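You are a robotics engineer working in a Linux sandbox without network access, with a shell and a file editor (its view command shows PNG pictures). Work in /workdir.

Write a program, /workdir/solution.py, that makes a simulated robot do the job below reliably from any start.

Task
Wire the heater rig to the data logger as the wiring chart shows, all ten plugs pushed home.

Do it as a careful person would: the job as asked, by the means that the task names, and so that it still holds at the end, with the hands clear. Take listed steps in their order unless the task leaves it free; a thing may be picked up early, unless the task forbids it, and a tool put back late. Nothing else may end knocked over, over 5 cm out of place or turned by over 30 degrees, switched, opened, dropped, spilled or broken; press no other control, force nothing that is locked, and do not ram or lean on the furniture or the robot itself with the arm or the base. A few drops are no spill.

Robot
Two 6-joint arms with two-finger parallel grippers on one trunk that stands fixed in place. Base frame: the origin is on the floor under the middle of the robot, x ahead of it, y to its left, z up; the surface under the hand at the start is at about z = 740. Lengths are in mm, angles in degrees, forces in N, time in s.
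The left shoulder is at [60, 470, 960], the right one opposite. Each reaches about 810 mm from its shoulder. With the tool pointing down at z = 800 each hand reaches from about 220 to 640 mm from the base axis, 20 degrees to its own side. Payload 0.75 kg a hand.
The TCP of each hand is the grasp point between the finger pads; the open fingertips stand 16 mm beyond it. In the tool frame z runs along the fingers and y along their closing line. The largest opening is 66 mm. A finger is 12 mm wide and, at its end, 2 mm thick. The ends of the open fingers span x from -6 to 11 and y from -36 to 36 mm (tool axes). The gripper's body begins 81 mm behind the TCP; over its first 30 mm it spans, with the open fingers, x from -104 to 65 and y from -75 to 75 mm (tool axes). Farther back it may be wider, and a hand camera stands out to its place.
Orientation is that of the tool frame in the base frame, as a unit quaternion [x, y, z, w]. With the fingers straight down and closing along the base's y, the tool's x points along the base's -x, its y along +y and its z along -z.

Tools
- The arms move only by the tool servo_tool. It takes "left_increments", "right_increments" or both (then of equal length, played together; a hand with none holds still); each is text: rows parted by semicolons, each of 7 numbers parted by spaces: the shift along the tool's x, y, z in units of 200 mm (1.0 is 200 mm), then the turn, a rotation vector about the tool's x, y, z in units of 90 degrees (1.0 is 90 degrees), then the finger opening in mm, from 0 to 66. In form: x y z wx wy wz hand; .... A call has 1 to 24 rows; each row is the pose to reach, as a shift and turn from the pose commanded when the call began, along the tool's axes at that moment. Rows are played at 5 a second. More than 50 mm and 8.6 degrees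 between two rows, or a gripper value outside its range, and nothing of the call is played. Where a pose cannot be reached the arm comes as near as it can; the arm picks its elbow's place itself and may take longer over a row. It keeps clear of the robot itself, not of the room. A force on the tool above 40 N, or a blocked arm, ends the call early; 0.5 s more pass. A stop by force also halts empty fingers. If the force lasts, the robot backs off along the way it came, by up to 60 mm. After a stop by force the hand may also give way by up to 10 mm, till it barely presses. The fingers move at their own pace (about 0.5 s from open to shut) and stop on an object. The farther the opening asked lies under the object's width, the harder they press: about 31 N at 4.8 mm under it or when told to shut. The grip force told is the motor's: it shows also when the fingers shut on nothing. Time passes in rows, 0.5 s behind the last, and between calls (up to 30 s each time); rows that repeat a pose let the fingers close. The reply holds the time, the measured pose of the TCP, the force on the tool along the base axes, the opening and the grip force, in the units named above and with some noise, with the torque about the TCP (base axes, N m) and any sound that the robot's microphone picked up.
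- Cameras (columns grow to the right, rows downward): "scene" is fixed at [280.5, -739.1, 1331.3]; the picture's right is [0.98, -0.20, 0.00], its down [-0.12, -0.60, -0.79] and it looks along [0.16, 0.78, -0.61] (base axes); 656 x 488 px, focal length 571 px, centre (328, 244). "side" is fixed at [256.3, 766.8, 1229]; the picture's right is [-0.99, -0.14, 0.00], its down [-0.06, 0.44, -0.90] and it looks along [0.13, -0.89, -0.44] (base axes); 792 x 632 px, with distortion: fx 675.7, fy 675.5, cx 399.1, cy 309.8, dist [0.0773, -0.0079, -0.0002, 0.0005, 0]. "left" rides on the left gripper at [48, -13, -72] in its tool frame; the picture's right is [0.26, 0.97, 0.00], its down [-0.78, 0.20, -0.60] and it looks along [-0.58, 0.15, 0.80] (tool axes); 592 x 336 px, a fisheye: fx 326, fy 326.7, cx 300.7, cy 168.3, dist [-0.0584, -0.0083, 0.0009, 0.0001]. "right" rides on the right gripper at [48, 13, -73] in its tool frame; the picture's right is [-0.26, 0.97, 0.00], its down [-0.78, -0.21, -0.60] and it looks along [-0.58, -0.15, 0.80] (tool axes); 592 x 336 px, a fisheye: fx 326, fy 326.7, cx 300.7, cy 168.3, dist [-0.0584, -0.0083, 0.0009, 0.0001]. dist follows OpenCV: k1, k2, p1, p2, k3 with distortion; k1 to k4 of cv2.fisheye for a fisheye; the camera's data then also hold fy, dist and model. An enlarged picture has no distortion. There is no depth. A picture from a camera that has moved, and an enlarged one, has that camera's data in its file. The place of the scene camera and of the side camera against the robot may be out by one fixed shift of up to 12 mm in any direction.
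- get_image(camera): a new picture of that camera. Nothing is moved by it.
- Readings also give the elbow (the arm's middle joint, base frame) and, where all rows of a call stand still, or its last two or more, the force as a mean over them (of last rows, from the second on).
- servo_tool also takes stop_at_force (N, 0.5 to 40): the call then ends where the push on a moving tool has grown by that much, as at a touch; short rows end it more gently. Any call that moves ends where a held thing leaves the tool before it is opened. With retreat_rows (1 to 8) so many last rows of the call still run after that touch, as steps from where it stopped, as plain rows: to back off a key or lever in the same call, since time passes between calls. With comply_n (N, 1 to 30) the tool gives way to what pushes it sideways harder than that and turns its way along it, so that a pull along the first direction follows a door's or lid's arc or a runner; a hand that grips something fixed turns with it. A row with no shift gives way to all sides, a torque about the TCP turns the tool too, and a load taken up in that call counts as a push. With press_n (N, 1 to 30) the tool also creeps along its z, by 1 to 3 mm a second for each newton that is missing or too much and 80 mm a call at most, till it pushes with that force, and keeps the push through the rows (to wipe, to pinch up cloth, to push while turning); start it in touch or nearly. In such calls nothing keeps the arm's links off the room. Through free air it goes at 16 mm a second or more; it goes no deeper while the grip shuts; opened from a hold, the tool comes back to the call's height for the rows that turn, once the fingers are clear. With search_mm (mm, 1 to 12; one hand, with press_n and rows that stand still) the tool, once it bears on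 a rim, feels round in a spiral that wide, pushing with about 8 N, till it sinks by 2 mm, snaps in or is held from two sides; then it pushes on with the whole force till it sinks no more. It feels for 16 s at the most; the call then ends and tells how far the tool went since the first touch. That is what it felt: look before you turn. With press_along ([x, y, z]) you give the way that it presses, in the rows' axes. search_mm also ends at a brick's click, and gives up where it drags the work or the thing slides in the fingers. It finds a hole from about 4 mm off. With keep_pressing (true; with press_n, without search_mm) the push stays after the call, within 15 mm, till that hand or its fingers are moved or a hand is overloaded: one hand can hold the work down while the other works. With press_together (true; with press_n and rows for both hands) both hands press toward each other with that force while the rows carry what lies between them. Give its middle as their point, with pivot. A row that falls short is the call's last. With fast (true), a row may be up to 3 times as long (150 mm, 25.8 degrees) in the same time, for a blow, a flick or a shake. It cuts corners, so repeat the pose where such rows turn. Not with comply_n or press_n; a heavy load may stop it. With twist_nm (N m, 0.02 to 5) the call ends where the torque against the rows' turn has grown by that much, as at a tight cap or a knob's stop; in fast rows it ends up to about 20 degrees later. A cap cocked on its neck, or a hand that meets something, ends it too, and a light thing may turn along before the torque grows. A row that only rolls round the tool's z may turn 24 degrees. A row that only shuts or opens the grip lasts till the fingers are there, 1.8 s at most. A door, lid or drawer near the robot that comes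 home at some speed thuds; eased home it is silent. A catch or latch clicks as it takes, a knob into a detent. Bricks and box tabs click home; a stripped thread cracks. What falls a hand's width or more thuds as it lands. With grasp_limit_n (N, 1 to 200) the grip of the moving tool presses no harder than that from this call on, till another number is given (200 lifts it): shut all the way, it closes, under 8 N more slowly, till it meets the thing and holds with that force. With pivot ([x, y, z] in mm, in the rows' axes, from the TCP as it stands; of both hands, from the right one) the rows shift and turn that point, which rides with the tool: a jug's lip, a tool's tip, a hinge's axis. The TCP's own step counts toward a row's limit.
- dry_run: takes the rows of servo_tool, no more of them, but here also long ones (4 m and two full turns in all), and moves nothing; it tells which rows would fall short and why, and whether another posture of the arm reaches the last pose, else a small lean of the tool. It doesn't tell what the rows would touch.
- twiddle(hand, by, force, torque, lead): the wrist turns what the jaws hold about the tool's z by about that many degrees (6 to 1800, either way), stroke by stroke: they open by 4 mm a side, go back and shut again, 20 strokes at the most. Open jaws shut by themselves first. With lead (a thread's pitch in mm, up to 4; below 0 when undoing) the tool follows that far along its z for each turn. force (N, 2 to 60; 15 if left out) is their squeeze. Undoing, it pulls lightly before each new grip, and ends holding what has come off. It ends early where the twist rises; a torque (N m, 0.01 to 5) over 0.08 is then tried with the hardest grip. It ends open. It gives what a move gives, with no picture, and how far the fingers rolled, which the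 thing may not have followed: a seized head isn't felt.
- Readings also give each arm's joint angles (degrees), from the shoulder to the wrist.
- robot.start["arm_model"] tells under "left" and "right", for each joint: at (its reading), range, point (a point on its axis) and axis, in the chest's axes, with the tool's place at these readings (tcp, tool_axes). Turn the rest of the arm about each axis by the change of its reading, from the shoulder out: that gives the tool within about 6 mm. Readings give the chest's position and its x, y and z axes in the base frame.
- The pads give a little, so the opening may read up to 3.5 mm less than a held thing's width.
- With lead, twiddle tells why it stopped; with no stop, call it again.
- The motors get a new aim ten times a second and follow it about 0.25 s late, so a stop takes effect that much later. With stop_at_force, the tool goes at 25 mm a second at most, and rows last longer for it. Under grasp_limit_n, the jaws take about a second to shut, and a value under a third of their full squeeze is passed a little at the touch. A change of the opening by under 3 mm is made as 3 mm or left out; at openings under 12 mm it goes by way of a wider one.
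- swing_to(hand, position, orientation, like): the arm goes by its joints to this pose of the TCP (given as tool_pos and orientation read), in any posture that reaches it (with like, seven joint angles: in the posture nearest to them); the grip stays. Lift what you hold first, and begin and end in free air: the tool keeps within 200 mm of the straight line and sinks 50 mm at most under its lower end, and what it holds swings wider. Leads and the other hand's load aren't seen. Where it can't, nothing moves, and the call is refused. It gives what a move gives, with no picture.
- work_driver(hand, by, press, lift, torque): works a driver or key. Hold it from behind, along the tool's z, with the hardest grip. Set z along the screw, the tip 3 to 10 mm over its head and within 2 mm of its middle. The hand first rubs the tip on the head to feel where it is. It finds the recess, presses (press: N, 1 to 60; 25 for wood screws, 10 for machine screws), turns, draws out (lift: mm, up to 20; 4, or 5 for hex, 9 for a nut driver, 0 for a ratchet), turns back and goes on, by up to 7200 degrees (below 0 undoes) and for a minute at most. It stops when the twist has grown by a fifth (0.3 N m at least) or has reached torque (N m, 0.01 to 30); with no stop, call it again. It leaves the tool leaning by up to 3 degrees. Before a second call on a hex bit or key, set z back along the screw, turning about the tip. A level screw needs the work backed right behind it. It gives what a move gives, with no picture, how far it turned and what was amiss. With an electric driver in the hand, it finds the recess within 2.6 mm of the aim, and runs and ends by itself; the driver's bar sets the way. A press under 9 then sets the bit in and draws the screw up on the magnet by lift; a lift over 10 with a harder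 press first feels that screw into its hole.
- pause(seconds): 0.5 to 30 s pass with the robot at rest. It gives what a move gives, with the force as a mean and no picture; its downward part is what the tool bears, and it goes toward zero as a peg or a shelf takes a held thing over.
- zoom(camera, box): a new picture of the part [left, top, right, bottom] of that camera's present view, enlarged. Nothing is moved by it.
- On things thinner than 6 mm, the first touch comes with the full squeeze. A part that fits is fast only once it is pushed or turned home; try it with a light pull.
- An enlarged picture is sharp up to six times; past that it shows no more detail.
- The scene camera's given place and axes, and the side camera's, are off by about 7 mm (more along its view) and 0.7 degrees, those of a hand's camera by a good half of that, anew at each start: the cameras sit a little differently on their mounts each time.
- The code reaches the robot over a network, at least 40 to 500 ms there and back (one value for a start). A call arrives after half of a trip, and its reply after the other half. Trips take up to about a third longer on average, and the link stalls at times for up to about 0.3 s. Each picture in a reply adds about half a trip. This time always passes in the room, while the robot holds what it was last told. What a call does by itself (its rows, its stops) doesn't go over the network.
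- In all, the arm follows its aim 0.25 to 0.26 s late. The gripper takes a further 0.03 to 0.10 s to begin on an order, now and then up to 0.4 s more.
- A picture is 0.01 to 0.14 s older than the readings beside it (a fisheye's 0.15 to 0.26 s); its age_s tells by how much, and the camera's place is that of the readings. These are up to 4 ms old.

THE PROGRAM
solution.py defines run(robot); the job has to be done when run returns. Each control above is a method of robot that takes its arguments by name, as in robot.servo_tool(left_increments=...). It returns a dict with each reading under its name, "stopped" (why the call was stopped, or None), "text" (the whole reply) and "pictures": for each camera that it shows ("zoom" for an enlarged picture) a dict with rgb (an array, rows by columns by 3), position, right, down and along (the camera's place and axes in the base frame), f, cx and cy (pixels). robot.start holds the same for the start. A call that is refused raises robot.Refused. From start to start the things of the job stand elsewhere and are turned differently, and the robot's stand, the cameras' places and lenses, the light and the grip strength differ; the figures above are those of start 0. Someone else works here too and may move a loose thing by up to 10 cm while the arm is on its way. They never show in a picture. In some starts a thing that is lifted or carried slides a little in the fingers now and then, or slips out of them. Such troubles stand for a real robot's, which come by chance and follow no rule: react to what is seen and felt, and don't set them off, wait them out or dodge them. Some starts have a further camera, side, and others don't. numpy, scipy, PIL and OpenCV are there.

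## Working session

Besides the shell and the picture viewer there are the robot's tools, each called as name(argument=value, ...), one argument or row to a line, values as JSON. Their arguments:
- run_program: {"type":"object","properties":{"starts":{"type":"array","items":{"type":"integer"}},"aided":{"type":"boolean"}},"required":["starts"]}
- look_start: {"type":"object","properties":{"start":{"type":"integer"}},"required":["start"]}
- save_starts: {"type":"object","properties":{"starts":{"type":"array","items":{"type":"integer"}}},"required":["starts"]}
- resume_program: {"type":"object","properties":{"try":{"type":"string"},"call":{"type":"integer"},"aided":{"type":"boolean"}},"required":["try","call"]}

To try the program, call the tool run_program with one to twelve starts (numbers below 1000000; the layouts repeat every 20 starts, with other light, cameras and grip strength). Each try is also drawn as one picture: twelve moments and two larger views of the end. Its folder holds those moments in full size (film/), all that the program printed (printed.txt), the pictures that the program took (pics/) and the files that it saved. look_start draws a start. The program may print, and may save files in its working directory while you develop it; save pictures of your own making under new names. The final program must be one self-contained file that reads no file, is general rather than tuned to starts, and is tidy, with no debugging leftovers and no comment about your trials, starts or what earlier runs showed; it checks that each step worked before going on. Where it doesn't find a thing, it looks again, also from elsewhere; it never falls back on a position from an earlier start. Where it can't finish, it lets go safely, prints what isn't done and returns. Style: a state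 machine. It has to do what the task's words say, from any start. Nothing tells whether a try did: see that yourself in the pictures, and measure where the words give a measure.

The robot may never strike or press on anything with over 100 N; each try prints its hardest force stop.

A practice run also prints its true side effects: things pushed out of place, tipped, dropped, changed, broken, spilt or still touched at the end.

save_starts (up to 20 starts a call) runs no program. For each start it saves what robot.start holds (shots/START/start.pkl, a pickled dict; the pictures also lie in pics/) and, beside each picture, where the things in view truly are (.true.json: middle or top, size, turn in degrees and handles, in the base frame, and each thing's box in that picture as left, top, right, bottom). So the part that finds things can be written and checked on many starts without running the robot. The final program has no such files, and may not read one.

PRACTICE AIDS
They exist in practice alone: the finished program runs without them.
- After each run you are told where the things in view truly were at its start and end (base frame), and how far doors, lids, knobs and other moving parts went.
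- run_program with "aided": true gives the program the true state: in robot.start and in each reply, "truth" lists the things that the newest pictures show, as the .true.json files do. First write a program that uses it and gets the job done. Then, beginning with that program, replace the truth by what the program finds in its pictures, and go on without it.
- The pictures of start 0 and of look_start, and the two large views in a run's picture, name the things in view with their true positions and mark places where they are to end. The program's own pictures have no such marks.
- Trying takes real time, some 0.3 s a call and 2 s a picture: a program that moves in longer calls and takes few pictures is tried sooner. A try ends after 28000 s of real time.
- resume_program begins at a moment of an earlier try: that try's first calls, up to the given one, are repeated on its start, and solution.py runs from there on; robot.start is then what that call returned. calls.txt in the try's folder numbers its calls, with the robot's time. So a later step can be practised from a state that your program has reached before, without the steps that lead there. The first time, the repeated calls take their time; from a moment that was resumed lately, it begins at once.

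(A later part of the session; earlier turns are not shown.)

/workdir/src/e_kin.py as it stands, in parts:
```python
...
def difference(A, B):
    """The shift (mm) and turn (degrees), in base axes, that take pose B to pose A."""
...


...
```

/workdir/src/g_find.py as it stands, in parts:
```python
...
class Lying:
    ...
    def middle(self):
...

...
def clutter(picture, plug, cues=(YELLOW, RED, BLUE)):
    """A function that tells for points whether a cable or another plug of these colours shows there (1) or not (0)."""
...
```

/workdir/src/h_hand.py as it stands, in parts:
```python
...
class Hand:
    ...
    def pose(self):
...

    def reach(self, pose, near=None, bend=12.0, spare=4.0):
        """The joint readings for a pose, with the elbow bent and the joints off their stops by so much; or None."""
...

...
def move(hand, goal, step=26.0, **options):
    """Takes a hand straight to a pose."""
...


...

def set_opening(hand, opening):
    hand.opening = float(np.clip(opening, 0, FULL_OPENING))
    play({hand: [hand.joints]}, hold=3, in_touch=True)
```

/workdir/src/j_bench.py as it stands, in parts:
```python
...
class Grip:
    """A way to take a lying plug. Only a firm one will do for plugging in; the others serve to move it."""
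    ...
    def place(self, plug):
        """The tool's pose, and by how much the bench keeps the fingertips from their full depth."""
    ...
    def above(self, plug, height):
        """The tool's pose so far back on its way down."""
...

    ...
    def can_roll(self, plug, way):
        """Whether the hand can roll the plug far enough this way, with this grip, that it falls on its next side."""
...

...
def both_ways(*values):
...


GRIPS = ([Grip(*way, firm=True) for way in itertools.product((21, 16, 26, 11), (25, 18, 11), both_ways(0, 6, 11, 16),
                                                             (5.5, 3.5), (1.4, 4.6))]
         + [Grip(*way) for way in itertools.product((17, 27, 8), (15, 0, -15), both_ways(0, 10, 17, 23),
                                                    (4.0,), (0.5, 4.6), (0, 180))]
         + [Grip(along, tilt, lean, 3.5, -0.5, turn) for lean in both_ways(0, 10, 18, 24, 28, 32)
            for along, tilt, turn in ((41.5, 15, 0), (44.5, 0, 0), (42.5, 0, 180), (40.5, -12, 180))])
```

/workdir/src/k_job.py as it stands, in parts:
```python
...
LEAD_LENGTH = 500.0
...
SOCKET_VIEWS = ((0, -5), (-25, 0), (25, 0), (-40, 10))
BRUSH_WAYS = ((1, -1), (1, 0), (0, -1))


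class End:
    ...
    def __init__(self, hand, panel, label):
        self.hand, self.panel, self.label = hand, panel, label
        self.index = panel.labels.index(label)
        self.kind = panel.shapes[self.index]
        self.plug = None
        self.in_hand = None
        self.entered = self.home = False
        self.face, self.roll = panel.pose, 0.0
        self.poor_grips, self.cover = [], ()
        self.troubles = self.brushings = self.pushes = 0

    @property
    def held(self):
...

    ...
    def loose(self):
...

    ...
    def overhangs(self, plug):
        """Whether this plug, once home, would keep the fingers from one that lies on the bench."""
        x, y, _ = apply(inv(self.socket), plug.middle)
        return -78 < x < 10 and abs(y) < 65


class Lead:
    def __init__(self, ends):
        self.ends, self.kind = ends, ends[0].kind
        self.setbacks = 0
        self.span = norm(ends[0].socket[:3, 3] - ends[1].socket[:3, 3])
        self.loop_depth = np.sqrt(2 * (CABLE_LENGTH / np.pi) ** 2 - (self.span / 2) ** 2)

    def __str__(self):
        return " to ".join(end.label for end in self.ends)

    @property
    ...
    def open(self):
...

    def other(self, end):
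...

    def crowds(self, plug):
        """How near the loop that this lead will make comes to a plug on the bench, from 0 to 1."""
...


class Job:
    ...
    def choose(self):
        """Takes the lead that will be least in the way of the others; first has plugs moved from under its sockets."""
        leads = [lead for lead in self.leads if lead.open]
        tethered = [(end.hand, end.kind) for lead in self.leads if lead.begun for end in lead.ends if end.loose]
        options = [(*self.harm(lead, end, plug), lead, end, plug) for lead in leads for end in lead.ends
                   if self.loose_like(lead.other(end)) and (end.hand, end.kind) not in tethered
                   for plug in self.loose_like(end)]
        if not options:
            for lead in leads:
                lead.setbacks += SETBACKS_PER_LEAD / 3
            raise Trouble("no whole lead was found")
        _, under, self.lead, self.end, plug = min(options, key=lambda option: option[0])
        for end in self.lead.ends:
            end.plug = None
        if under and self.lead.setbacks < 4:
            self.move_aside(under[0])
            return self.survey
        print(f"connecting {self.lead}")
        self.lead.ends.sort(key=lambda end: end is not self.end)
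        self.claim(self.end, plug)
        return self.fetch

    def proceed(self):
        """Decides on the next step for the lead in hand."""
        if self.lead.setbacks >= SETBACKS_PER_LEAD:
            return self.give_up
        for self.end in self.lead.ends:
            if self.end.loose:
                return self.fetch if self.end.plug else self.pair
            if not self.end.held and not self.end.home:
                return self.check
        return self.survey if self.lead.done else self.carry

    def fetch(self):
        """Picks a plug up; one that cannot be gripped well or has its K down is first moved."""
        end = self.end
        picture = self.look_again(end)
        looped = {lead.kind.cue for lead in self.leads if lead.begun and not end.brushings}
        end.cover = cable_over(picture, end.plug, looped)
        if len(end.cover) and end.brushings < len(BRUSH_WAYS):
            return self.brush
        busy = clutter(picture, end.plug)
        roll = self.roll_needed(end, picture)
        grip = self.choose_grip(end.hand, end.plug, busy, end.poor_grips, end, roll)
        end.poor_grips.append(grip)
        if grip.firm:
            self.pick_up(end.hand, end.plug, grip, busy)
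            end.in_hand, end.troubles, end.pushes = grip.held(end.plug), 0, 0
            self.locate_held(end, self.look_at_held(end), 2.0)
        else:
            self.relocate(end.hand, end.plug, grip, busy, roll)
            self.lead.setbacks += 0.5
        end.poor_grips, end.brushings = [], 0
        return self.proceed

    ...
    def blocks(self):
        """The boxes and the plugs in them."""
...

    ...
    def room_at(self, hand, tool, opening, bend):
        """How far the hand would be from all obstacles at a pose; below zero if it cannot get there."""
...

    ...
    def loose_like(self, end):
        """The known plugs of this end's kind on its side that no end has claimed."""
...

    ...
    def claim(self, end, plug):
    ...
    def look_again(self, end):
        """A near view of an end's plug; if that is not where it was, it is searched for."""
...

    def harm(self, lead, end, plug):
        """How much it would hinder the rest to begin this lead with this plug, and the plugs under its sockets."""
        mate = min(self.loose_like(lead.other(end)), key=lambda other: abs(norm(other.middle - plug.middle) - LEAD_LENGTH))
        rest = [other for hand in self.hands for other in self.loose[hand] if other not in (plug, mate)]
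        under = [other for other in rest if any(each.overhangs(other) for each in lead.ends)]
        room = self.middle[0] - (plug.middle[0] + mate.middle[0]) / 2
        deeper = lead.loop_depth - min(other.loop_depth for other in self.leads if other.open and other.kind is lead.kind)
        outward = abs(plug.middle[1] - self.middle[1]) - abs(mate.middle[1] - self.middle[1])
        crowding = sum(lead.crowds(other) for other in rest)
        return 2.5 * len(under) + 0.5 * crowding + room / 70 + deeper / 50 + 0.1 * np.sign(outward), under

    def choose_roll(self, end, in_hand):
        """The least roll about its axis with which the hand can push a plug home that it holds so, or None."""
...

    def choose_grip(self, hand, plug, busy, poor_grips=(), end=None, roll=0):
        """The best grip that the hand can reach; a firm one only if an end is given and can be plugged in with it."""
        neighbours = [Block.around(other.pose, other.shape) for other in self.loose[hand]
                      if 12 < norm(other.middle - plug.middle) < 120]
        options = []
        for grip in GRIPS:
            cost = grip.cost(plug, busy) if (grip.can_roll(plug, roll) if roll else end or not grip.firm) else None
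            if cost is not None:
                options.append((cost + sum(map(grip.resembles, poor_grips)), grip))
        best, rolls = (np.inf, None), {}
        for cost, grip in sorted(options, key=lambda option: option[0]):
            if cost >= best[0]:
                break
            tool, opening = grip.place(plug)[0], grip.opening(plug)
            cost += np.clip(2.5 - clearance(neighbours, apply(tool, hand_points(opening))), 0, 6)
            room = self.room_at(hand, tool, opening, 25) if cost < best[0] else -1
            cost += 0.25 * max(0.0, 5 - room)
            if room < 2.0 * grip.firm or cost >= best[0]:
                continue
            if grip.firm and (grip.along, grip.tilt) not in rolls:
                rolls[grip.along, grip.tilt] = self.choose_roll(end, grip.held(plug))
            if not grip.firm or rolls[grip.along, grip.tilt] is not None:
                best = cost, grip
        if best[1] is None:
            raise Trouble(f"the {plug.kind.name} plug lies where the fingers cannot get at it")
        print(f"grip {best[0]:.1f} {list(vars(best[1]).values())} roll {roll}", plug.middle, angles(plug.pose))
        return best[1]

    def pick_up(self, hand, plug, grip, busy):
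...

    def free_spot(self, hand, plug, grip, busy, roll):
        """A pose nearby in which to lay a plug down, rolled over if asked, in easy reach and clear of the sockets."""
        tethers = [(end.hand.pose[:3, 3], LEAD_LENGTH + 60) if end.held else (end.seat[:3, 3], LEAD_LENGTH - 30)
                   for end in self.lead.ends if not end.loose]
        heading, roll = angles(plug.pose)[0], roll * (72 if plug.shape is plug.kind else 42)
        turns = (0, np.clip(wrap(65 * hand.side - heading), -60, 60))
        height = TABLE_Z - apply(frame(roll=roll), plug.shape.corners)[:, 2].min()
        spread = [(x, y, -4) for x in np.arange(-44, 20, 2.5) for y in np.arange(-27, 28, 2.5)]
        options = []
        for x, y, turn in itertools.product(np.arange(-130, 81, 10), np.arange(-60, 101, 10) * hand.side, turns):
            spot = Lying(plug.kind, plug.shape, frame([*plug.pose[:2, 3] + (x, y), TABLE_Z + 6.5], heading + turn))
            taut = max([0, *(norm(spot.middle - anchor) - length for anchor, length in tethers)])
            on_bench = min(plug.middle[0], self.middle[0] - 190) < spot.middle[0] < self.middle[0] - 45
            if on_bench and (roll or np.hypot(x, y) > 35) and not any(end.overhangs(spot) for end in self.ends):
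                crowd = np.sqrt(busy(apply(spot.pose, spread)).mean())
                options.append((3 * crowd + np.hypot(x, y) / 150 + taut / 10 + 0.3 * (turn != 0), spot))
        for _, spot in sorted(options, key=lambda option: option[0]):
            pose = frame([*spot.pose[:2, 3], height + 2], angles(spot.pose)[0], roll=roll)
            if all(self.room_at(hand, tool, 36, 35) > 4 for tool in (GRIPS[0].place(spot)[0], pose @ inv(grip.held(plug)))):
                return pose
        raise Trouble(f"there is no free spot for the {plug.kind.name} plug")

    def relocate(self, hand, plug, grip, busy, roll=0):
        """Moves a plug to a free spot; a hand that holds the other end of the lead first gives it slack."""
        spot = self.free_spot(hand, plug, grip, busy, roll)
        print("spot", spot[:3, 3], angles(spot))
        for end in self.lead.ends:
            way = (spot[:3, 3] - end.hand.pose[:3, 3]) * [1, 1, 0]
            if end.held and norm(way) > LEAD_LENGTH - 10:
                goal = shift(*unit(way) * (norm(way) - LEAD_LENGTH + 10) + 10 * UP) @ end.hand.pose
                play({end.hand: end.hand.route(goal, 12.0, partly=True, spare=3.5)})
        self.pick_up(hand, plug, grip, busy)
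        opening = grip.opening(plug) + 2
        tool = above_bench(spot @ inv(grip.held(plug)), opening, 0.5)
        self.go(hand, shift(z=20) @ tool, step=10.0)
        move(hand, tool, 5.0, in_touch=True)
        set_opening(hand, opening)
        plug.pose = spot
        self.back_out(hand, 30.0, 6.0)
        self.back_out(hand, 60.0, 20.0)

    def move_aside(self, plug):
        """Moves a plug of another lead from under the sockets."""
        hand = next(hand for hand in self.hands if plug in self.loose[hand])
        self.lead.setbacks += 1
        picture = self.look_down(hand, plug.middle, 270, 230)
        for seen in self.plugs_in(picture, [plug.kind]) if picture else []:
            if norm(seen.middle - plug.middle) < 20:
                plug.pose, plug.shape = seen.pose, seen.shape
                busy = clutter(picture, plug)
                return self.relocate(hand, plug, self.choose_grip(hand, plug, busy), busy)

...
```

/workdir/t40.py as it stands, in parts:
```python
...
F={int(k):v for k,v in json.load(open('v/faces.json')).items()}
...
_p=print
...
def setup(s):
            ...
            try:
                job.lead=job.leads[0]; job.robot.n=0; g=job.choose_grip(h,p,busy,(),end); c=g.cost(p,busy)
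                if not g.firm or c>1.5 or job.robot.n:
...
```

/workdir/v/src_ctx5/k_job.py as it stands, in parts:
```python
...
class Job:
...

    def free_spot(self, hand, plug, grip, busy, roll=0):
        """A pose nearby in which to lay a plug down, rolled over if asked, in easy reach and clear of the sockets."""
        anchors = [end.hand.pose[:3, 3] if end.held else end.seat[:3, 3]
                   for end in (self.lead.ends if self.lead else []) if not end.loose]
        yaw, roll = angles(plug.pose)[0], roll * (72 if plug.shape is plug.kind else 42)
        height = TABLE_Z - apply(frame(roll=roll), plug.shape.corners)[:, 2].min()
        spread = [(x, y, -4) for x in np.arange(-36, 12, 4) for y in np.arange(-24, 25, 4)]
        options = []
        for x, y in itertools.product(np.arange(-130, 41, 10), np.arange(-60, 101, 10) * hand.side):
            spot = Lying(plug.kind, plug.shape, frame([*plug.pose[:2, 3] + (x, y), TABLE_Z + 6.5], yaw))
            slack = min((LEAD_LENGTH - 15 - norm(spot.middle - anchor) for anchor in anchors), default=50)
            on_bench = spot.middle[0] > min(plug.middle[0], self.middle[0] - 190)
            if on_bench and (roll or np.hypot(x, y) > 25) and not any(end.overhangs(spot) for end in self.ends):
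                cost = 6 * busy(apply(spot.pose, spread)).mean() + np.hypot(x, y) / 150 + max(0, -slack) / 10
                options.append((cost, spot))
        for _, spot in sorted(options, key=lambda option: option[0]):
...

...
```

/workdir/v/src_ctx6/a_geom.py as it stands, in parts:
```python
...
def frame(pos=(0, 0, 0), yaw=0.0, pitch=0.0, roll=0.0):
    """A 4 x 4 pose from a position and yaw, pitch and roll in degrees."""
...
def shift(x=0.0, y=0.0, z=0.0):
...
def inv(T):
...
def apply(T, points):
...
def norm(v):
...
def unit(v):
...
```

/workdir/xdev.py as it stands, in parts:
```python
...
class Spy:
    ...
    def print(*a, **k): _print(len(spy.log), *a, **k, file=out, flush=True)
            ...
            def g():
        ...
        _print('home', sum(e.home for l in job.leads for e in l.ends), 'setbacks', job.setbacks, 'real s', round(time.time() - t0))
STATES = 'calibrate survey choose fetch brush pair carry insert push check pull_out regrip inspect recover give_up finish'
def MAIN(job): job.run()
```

```bash
cd /workdir && cat > t49.py <<'EOF'
import sys; sys.argv=['x']
exec(open('t40.py').read())
for s in range(20):
    job,plugs,cables=setup(s); x,y=F[s]; o=[]
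    for h in job.hands:
        for p in job.loose[h]:
            cy=job.panels[h].pose[1,3]+120*h.side
            if h.side*(p.middle[1]-cy)>0:
                m=min((q for q in job.loose[job.hands[h.side>0]] if q.kind is p.kind),key=lambda q:abs(norm(q.middle-p.middle)-500))
                v=p.middle[0]+(m.middle[0]-p.middle[0])*(cy-p.middle[1])/(m.middle[1]-p.middle[1])-x
                if v>-20: o.append((p.kind.name[0],round(p.middle[0]-x),round(abs(p.middle[1]-cy)),round(v)))
    if o: _p(s,F[s],o)
EOF
export OMP_NUM_THREADS=1 OPENBLAS_NUM_THREADS=1; python t49.py; grep -h -m2 loose runs/*start{17,77,74,65,45,25,5,73,53,69,49}/trace.txt | sed 's/(.y[^)]*),//g' | cut -c1-120
```

```text
1 [488, 70] [('b', -8, 63, -13)]
5 [538, 120] [('r', 2, 65, -5)]
9 [488, 120] [('b', -3, 84, -8)]
13 [438, 70] [('r', 14, 109, -11)]
14 [438, 120] [('b', 18, 87, 4)]
17 [538, 120] [('r', 16, 143, 3)]
44   loose [   ('r', 507, 56, 745, 95, 1.34), ('b', 466, 297, 748, 94, 1.33)]
44   loose [   ('r', 548, -435, 746, -85, 1.2), ('b', 491, -197, 748, -87, 1.38)]
44   loose [   ('r', 508, 58, 747, 95, 1.27), ('b', 466, 297, 747, 94, 1.4)]
44   loose [   ('r', 550, -434, 746, -84, 1.19), ('b', 493, -197, 748, -86, 1.38)]
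44   loose [   ('r', 508, 57, 746, 95, 1.32), ('b', 467, 298, 746, 93, 1.37)]
44   loose [   ('r', 548, -436, 745, -85, 1.31), ('b', 492, -198, 748, -87, 1.41)]
46   loose [   ('r', 350, 86, 743, 91, 1.37), ('b', 456, 330, 746, 81, 1.43)]
46   loose [   ('r', 371, -409, 746, -88, 1.3), ('b', 379, -160, 748, -100, 1.4)]
44   loose [   ('r', 483, 135, 750, 97, 1.44), ('b', 464, 261, 746, 95, 1.38)]
44   loose [   ('r', 537, -359, 745, -84, 1.34), ('b', 509, -234, 748, -84, 1.44)]
44   loose [   ('r', 481, 137, 748, 97, 1.32), ('b', 461, 262, 746, 96, 1.43)]
44   loose [   ('r', 538, -357, 746, -84, 1.27), ('b', 509, -233, 748, -84, 1.42)]
44   loose [   ('r', 343, 37, 750, 103, 1.17), ('b', 375, 185, 747, 91, 1.41)]
44   loose [   ('r', 455, -449, 746, -77, 1.28), ('b', 400, -308, 747, -77, 1.43)]
44   loose [   ('r', 343, 35, 750, 103, 1.31), ('b', 376, 183, 746, 91, 1.4)]
44   loose [   ('r', 453, -450, 746, -77, 1.41), ('b', 399, -308, 746, -77, 1.44)]
44   loose [   ('r', 451, 112, 745, 86, 1.41), ('b', 487, 319, 745, 85, 1.37)]
44   loose [   ('r', 428, -379, 747, -93, 1.3), ('b', 451, -172, 746, -93, 1.4)]
46   loose [   ('r', 451, 115, 745, 86, 1.36), ('b', 486, 321, 745, 85, 1.43)]
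46   loose [   ('r', 428, -379, 747, -93, 1.26), ('b', 451, -173, 748, -93, 1.4)]grep: runs/*start5/trace.txt: No such file or directory
```

```bash
cd /workdir && python - <<'EOF'
def sub(f,a,b,n=1):
    s=open(f).read(); assert s.count(a)==n,(f,a,s.count(a)); open(f,'w').write(s.replace(a,b))
f='src/j_bench.py'
s=open(f).read(); i=s.index('GRIPS = ([Grip')
open(f,'w').write(s[:i]+'''FIRM_GRIPS = [Grip(*way, firm=True) for way in itertools.product((21, 16, 26, 11), (25, 18, 11), both_ways(0, 6, 11, 16),
                                                                 (5.5, 3.5), (1.4, 4.6))]
BODY_GRIPS = [Grip(*way) for way in itertools.product((17, 27, 8), (15, 0, -15), both_ways(0, 10, 17, 23),
                                                      (4.0,), (0.5, 4.6), (0, 180))]
BOOT_GRIPS = [Grip(along, tilt, lean, 3.5, -0.5, turn) for lean in both_ways(0, 10, 18, 24, 28, 32)
              for along, tilt, turn in ((41.5, 15, 0), (44.5, 0, 0), (42.5, 0, 180), (40.5, -12, 180))]
''')
f='src/k_job.py'
sub(f,'''        self.troubles = self.brushings = self.pushes = 0
''','''        self.troubles = self.brushings = self.pushes = self.peels_left = 0
''')
sub(f,'''        return -78 < x < 10 and abs(y) < 65

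''','''        return -78 < x < 10 and abs(y) < 65

    @property
    def corner(self):
        """The frame of the box's outer front corner."""
        return self.panel.pose @ shift(y=self.panel.blocks[0, 1, 1] * self.hand.side)

    def grazes_corner(self, plug, mate):
        """Whether the lead between two lying plugs runs so close by that corner that it may be caught under it."""
        (x, y, _), (mate_x, mate_y, _) = apply(inv(self.corner), [plug.middle, mate.middle]) * [1, self.hand.side, 1]
        return y > 30 and np.interp(0, (mate_y, y), (mate_x, x)) > -7

''')
sub(f,'''        self.claim(self.end, plug)
        return self.fetch

    def proceed''','''        self.end.peels_left = 3 * self.end.grazes_corner(plug, self.likely_mate(self.lead, self.end, plug))
        self.claim(self.end, plug)
        return self.proceed

    def proceed''')
sub(f,'''                return self.fetch if self.end.plug else self.pair
''','''                return self.peel if self.end.peels_left else self.fetch if self.end.plug else self.pair
''')
sub(f,'''        for end in self.lead.ends:
            end.plug = None
        if under''','''        for end in self.lead.ends:
            end.plug, end.peels_left = None, 0
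        if under''')
sub(f,'''    def fetch(self):
''','''    def peel(self):
        """Frees a lead from under the corner of a box by taking its plug round that corner, with growing tugs."""
        end, hand = self.end, self.end.hand
        end.peels_left -= 1
        busy = clutter(self.look_again(end), end.plug)
        grip = self.choose_grip(hand, end.plug, busy, [grip for grip in BODY_GRIPS if grip.turn and grip.height < 1])
        spot = self.free_spot(hand, end.plug, grip, busy)
        self.pick_up(hand, end.plug, grip, busy)
        start = inv(end.corner) @ hand.pose
        outward = unit(start[:3, 3] * [1, 1, 0])
        arc = [end.corner @ frame(yaw=turn * hand.side) @ shift(*out * outward) @ start
               for turn, out in ((25, -3), (50, -3), (75, 0), (95, 5), (112, 15), (112, 85))]
        for pose in arc[:-1]:
            move(hand, pose, 10.0, in_touch=True)
            print("arc", hand.pose[:3, 3], hand.force, hand.gap)
        for tug in np.linspace(26, 52, 14):
            way = difference(arc[-1], hand.pose)[:3]
            if norm(way) < 14:
                end.peels_left = 0
                break
            move(hand, shift(*unit(way) * min(0, tug - norm(way))) @ arc[-1], 8.0, hold=6, in_touch=True)
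            print("tug", round(tug), hand.pose[:3, 3], hand.force, hand.gap)
        self.lay_down(hand, end.plug, grip, end.plug.pose if end.peels_left else spot)
        return self.proceed

    def fetch(self):
''')
sub(f,'''        grip = self.choose_grip(end.hand, end.plug, busy, end.poor_grips, end, roll)
''','''        grips = [grip for grip in FIRM_GRIPS + BODY_GRIPS + BOOT_GRIPS if not roll or grip.can_roll(end.plug, roll)]
        grip = self.choose_grip(end.hand, end.plug, busy, grips, end)
''')
sub(f,'''    def harm(self, lead, end, plug):
        """How much it would hinder the rest to begin this lead with this plug, and the plugs under its sockets."""
        mate = min(self.loose_like(lead.other(end)), key=lambda other: abs(norm(other.middle - plug.middle) - LEAD_LENGTH))
''','''    def likely_mate(self, lead, end, plug):
        return min(self.loose_like(lead.other(end)), key=lambda other: abs(norm(other.middle - plug.middle) - LEAD_LENGTH))

    def harm(self, lead, end, plug):
        """How much it would hinder the rest to begin this lead with this plug, and the plugs under its sockets."""
        mate = self.likely_mate(lead, end, plug)
''')
sub(f,'''        crowding = sum(lead.crowds(other) for other in rest)
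        return 2.5 * len(under) + 0.5 * crowding + room / 70 + deeper / 50 + 0.1 * np.sign(outward), under
''','''        crowding = sum(lead.crowds(other) for other in rest)
        order = 0.1 * np.sign(outward) - 0.5 * end.grazes_corner(plug, mate)
        return 2.5 * len(under) + 0.5 * crowding + room / 70 + deeper / 50 + order, under
''')
sub(f,'''    def choose_grip(self, hand, plug, busy, poor_grips=(), end=None, roll=0):
        """The best grip that the hand can reach; a firm one only if an end is given and can be plugged in with it."""
''','''    def choose_grip(self, hand, plug, busy, grips, end=None):
        """The best of these grips that the hand can reach; a firm one only if the end can be plugged in with it."""
''')
sub(f,'''        options = []
        for grip in GRIPS:
            cost = grip.cost(plug, busy) if (grip.can_roll(plug, roll) if roll else end or not grip.firm) else None
            if cost is not None:
                options.append((cost + sum(map(grip.resembles, poor_grips)), grip))
''','''        options = [(cost + sum(map(grip.resembles, end.poor_grips if end else ())), grip)
                   for grip in grips if (cost := grip.cost(plug, busy)) is not None]
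''')
sub(f,''' roll {roll}", plug.middle''',''' roll 0", plug.middle''')
sub(f,'''    def free_spot(self, hand, plug, grip, busy, roll):''','''    def free_spot(self, hand, plug, grip, busy, roll=0):''')
sub(f,'''(GRIPS[0].place(spot)[0], pose @ inv(grip.held(plug)))):
''','''(FIRM_GRIPS[0].place(spot)[0], pose @ inv(grip.held(plug)))):
''')
sub(f,'''        self.pick_up(hand, plug, grip, busy)
        opening = grip.opening(plug) + 2
''','''        self.pick_up(hand, plug, grip, busy)
        self.lay_down(hand, plug, grip, spot)

    def lay_down(self, hand, plug, grip, spot):
        opening = grip.opening(plug) + 2
''')
sub(f,'''self.choose_grip(hand, plug, busy), busy)''','''self.choose_grip(hand, plug, busy, BODY_GRIPS + BOOT_GRIPS), busy)''')
sub('xdev.py',"choose fetch brush","choose peel fetch brush")
sub('t40.py',"job.choose_grip(h,p,busy,(),end)","job.choose_grip(h,p,busy,FIRM_GRIPS+BODY_GRIPS+BOOT_GRIPS,end)")
EOF
cat > t50.py <<'EOF'
# peel geometry on true layouts
import sys; sys.argv=['x']
exec(open('t40.py').read())
for s in (5,14,17,13,9):
    job,plugs,cables=setup(s)
    for lead in job.leads[3:]:
      for end in lead.ends:
        for p in job.loose_like(end):
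            if end.grazes_corner(p,job.likely_mate(lead,end,p)):
                hand=end.hand; job.lead=lead; busy=lambda P:np.zeros(len(P))
                grip=job.choose_grip(hand,p,busy,[g for g in BODY_GRIPS if g.turn and g.height<1]); spot=job.free_spot(hand,p,grip,busy)
                start=inv(end.corner)@grip.above(p,24); outward=unit(start[:3,3]*[1,1,0])
                arc=[end.corner@frame(yaw=t*hand.side)@shift(*o*outward)@start for t,o in ((0,0),(25,-3),(50,-3),(75,0),(95,5),(112,15),(112,85))]
                _p(s,p.middle.round(),vars(grip),spot[:3,3]); 
                for a in arc: _p('  ',a[:3,3].round(),hand.reach(a),job.room_at(hand,a,14,25))
EOF
export OMP_NUM_THREADS=1 OPENBLAS_NUM_THREADS=1; python t50.py; python t40.py 2 15; grep -n "GRIPS" src/k_job.py
```

```text
5 [ 540. -355.  746.] {'along': 17, 'tilt': 15, 'lean': 0, 'turn': 180, 'margin': 4.0, 'height': 0.5, 'firm': False, 'by_boot': False} [ 491.78 -391.91  748.5 ]
   [ 540. -356.  784.] [  7.35  41.19  83.31  18.03  56.49 -98.83] 55.16310071040325
   [ 513. -348.  784.] [  9.52  34.11  97.28  19.41  43.01 -75.14] 54.88008139875236
   [ 491. -332.  784.] [ 14.3   29.41 106.5   14.76  32.15 -43.45] 57.186682818349006
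   [ 475. -309.  784.] [ 21.21  27.53 110.18  -0.11  27.34   0.25] 60.1561322072489
   [ 467. -286.  784.] [ 27.22  28.36 108.56 -13.07  30.26  36.74] 62.45721853540286
   [ 462. -262.  784.] [ 32.21  30.54 104.3  -18.83  36.57  62.5 ] 62.54944243776008
   [ 396. -238.  784.] [ 40.65  25.57 113.98 -22.55  34.18  74.65] 88.90624919111185
14 [456. 327. 746.] {'along': 17, 'tilt': 15, 'lean': 0, 'turn': 180, 'margin': 4.0, 'height': 0.5, 'firm': False, 'by_boot': False} [388.35 353.82 748.5 ]
   [456. 328. 784.] [  12.68   30.2   104.94   21.03   45.84 -101.24] 16.751412157837887
   [418. 324. 784.] [ 15.59  22.95 119.06  24.24  32.37 -78.39] 20.20153981797371
   [384. 308. 784.] [ 22.99  18.02 128.5   18.44  20.97 -42.58] 21.86401203489198
   [358. 280. 784.] [ 34.    16.52 131.35  -8.53  17.58  17.75] 25.424716505906776
   [344. 251. 784.] [ 42.88  18.25 128.06 -23.71  23.75  59.77] 29.66731496865674
   [335. 221. 784.] [ 49.26  21.46 121.92 -25.45  32.11  83.34] 32.676708774814465
   [266. 208. 784.] [ 60.34  18.   128.53 -27.69  32.14  96.69] -1.0
17 [ 554. -433.  746.] {'along': 17, 'tilt': 15, 'lean': 0, 'turn': 180, 'margin': 4.0, 'height': 0.5, 'firm': False, 'by_boot': False} [ 485.48 -449.94  748.5 ]
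   [ 554. -434.  784.] [  -1.8    42.74   80.24   17.22   59.98 -105.89] 91.70331451334536
   [ 493. -425.  784.] [ -0.44  30.36 104.64  21.36  41.91 -86.08] 91.58335244201727
   [ 440. -393.  784.] [  6.74  21.7  121.47  20.98  26.53 -56.28] 91.5833524420173
   [ 403. -343.  784.] [ 20.37  17.95 128.64  -0.29  18.46   0.59] 93.65547982078701
   [ 388. -294.  784.] [ 32.51  19.56 125.57 -20.35  23.5   50.37] 97.15014283710349
   [ 384. -247.  784.] [ 40.91  23.81 117.39 -23.68  32.98  77.16] 97.36484448316546
   [ 317. -228.  784.] [ 51.09  19.81 125.09 -26.66  32.24  90.37] 45.945826528146256
2 [538, 120] 10 yellow[404. 156.] F 1.9 a21 t25 l0 h4.6 r0  dry0 | red[528.  68.] move 6.7 a42.5 t0 l-28 h-0.5 r180 [-80.  40.] dry0 | yellow[ 402. -216.] F 1.8 a21 t25 l0 h4.6 r0  dry0 | blue[ 513. -219.] F 1.5 a21 t18 l16 h1.4 r0  dry0
15 [438, 120] 10 yellow[261. 309.] F 0.8 a21 t18 l6 h1.4 r0  dry2 | yellow[264.  89.] F 3.2 a21 t25 l6 h1.4 r0  dry19 | red[427. 119.] move 4.9 a27 t15 l-23 h0.5 r0 [-70.   0.] dry0 | blue[405. 216.] F 4.4 a21 t25 l-16 h1.4 r0  dry0 | yellow[ 228. -187.] F 1.1 a21 t11 l-6 h1.4 r0  dry4 | yellow[ 241. -407.] move 4.7 a27 t0 l-17 h0.5 r180 [40.  0.] dry9 | yellow[ 421. -143.] move 6.0 a41.5 t15 l18 h-0.5 r0 [-90.   0.] dry1
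207:        grip = self.choose_grip(hand, end.plug, busy, [grip for grip in BODY_GRIPS if grip.turn and grip.height < 1])
237:        grips = [grip for grip in FIRM_GRIPS + BODY_GRIPS + BOOT_GRIPS if not roll or grip.can_roll(end.plug, roll)]
776:            if all(self.room_at(hand, tool, 36, 35) > 4 for tool in (FIRM_GRIPS[0].place(spot)[0], pose @ inv(grip.held(plug)))):
811:                return self.relocate(hand, plug, self.choose_grip(hand, plug, busy, BODY_GRIPS + BOOT_GRIPS), busy)
```

```bash
cd /workdir && python - <<'EOF'
def sub(f,a,b,n=1):
    s=open(f).read(); assert s.count(a)==n,(f,a,s.count(a)); open(f,'w').write(s.replace(a,b))
f='src/k_job.py'
sub(f,'''        arc = [end.corner @ frame(yaw=turn * hand.side) @ shift(*out * outward) @ start
               for turn, out in ((25, -3), (50, -3), (75, 0), (95, 5), (112, 15), (112, 85))]
        for pose in arc[:-1]:
            move(hand, pose, 10.0, in_touch=True)
            print("arc", hand.pose[:3, 3], hand.force, hand.gap)
        for tug in np.linspace(26, 52, 14):
            way = difference(arc[-1], hand.pose)[:3]
            if norm(way) < 14:
                end.peels_left = 0
                break
            move(hand, shift(*unit(way) * min(0, tug - norm(way))) @ arc[-1], 8.0, hold=6, in_touch=True)
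            print("tug", round(tug), hand.pose[:3, 3], hand.force, hand.gap)
        self.lay_down(hand, end.plug, grip, end.plug.pose if end.peels_left else spot)
        return self.proceed
''','''        arc = [end.corner @ frame(yaw=turn * hand.side) @ shift(*out * outward) @ start for turn, out in PEELING_ARC]
        free = all(tug(hand, pose) for pose in arc if self.room_at(hand, pose, 14, 25) > 5)
        end.peels_left *= not free
        self.lay_down(hand, end.plug, grip, spot if free else end.plug.pose)
        return self.proceed
''')
sub(f,'''BRUSH_WAYS = ((1, -1), (1, 0), (0, -1))
''','''BRUSH_WAYS = ((1, -1), (1, 0), (0, -1))
PEELING_ARC = ((20, -3), (40, -3), (60, -2), (78, 0), (95, 4), (112, 12), (115, 35), (115, 60), (115, 85))
''')
sub('src/h_hand.py','''def set_opening(hand, opening):''','''def tug(hand, goal):
    """Takes a hand to a pose against a cable that may hold it back, pulling ever harder; tells if it got there."""
    for beyond in (np.inf, *np.linspace(26, 52, 9)):
        way = difference(goal, hand.pose)[:3]
        move(hand, shift(*unit(way) * min(0, beyond - norm(way))) @ goal, 10.0, hold=4, in_touch=True)
        print("tug", hand.pose[:3, 3], difference(goal, hand.pose)[:3], hand.force, hand.gap)
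        if norm(difference(goal, hand.pose)[:3]) < 16:
            return True
    return False


def set_opening(hand, opening):''')
EOF
cat src/*.py xdev.py > solution.py; python -c "import ast;ast.parse(open('solution.py').read())"
```

```text
(no output)
```

```bash
cd /workdir && sed -i 's/for beyond in (np.inf, \*np.linspace(26, 52, 9)):/for beyond in np.linspace(30, 52, 10):/' src/h_hand.py && grep -n "for beyond" src/h_hand.py && cat src/*.py xdev.py > solution.py; python -c "import ast;ast.parse(open('solution.py').read())"
```

```text
202:    for beyond in np.linspace(30, 52, 10):
```

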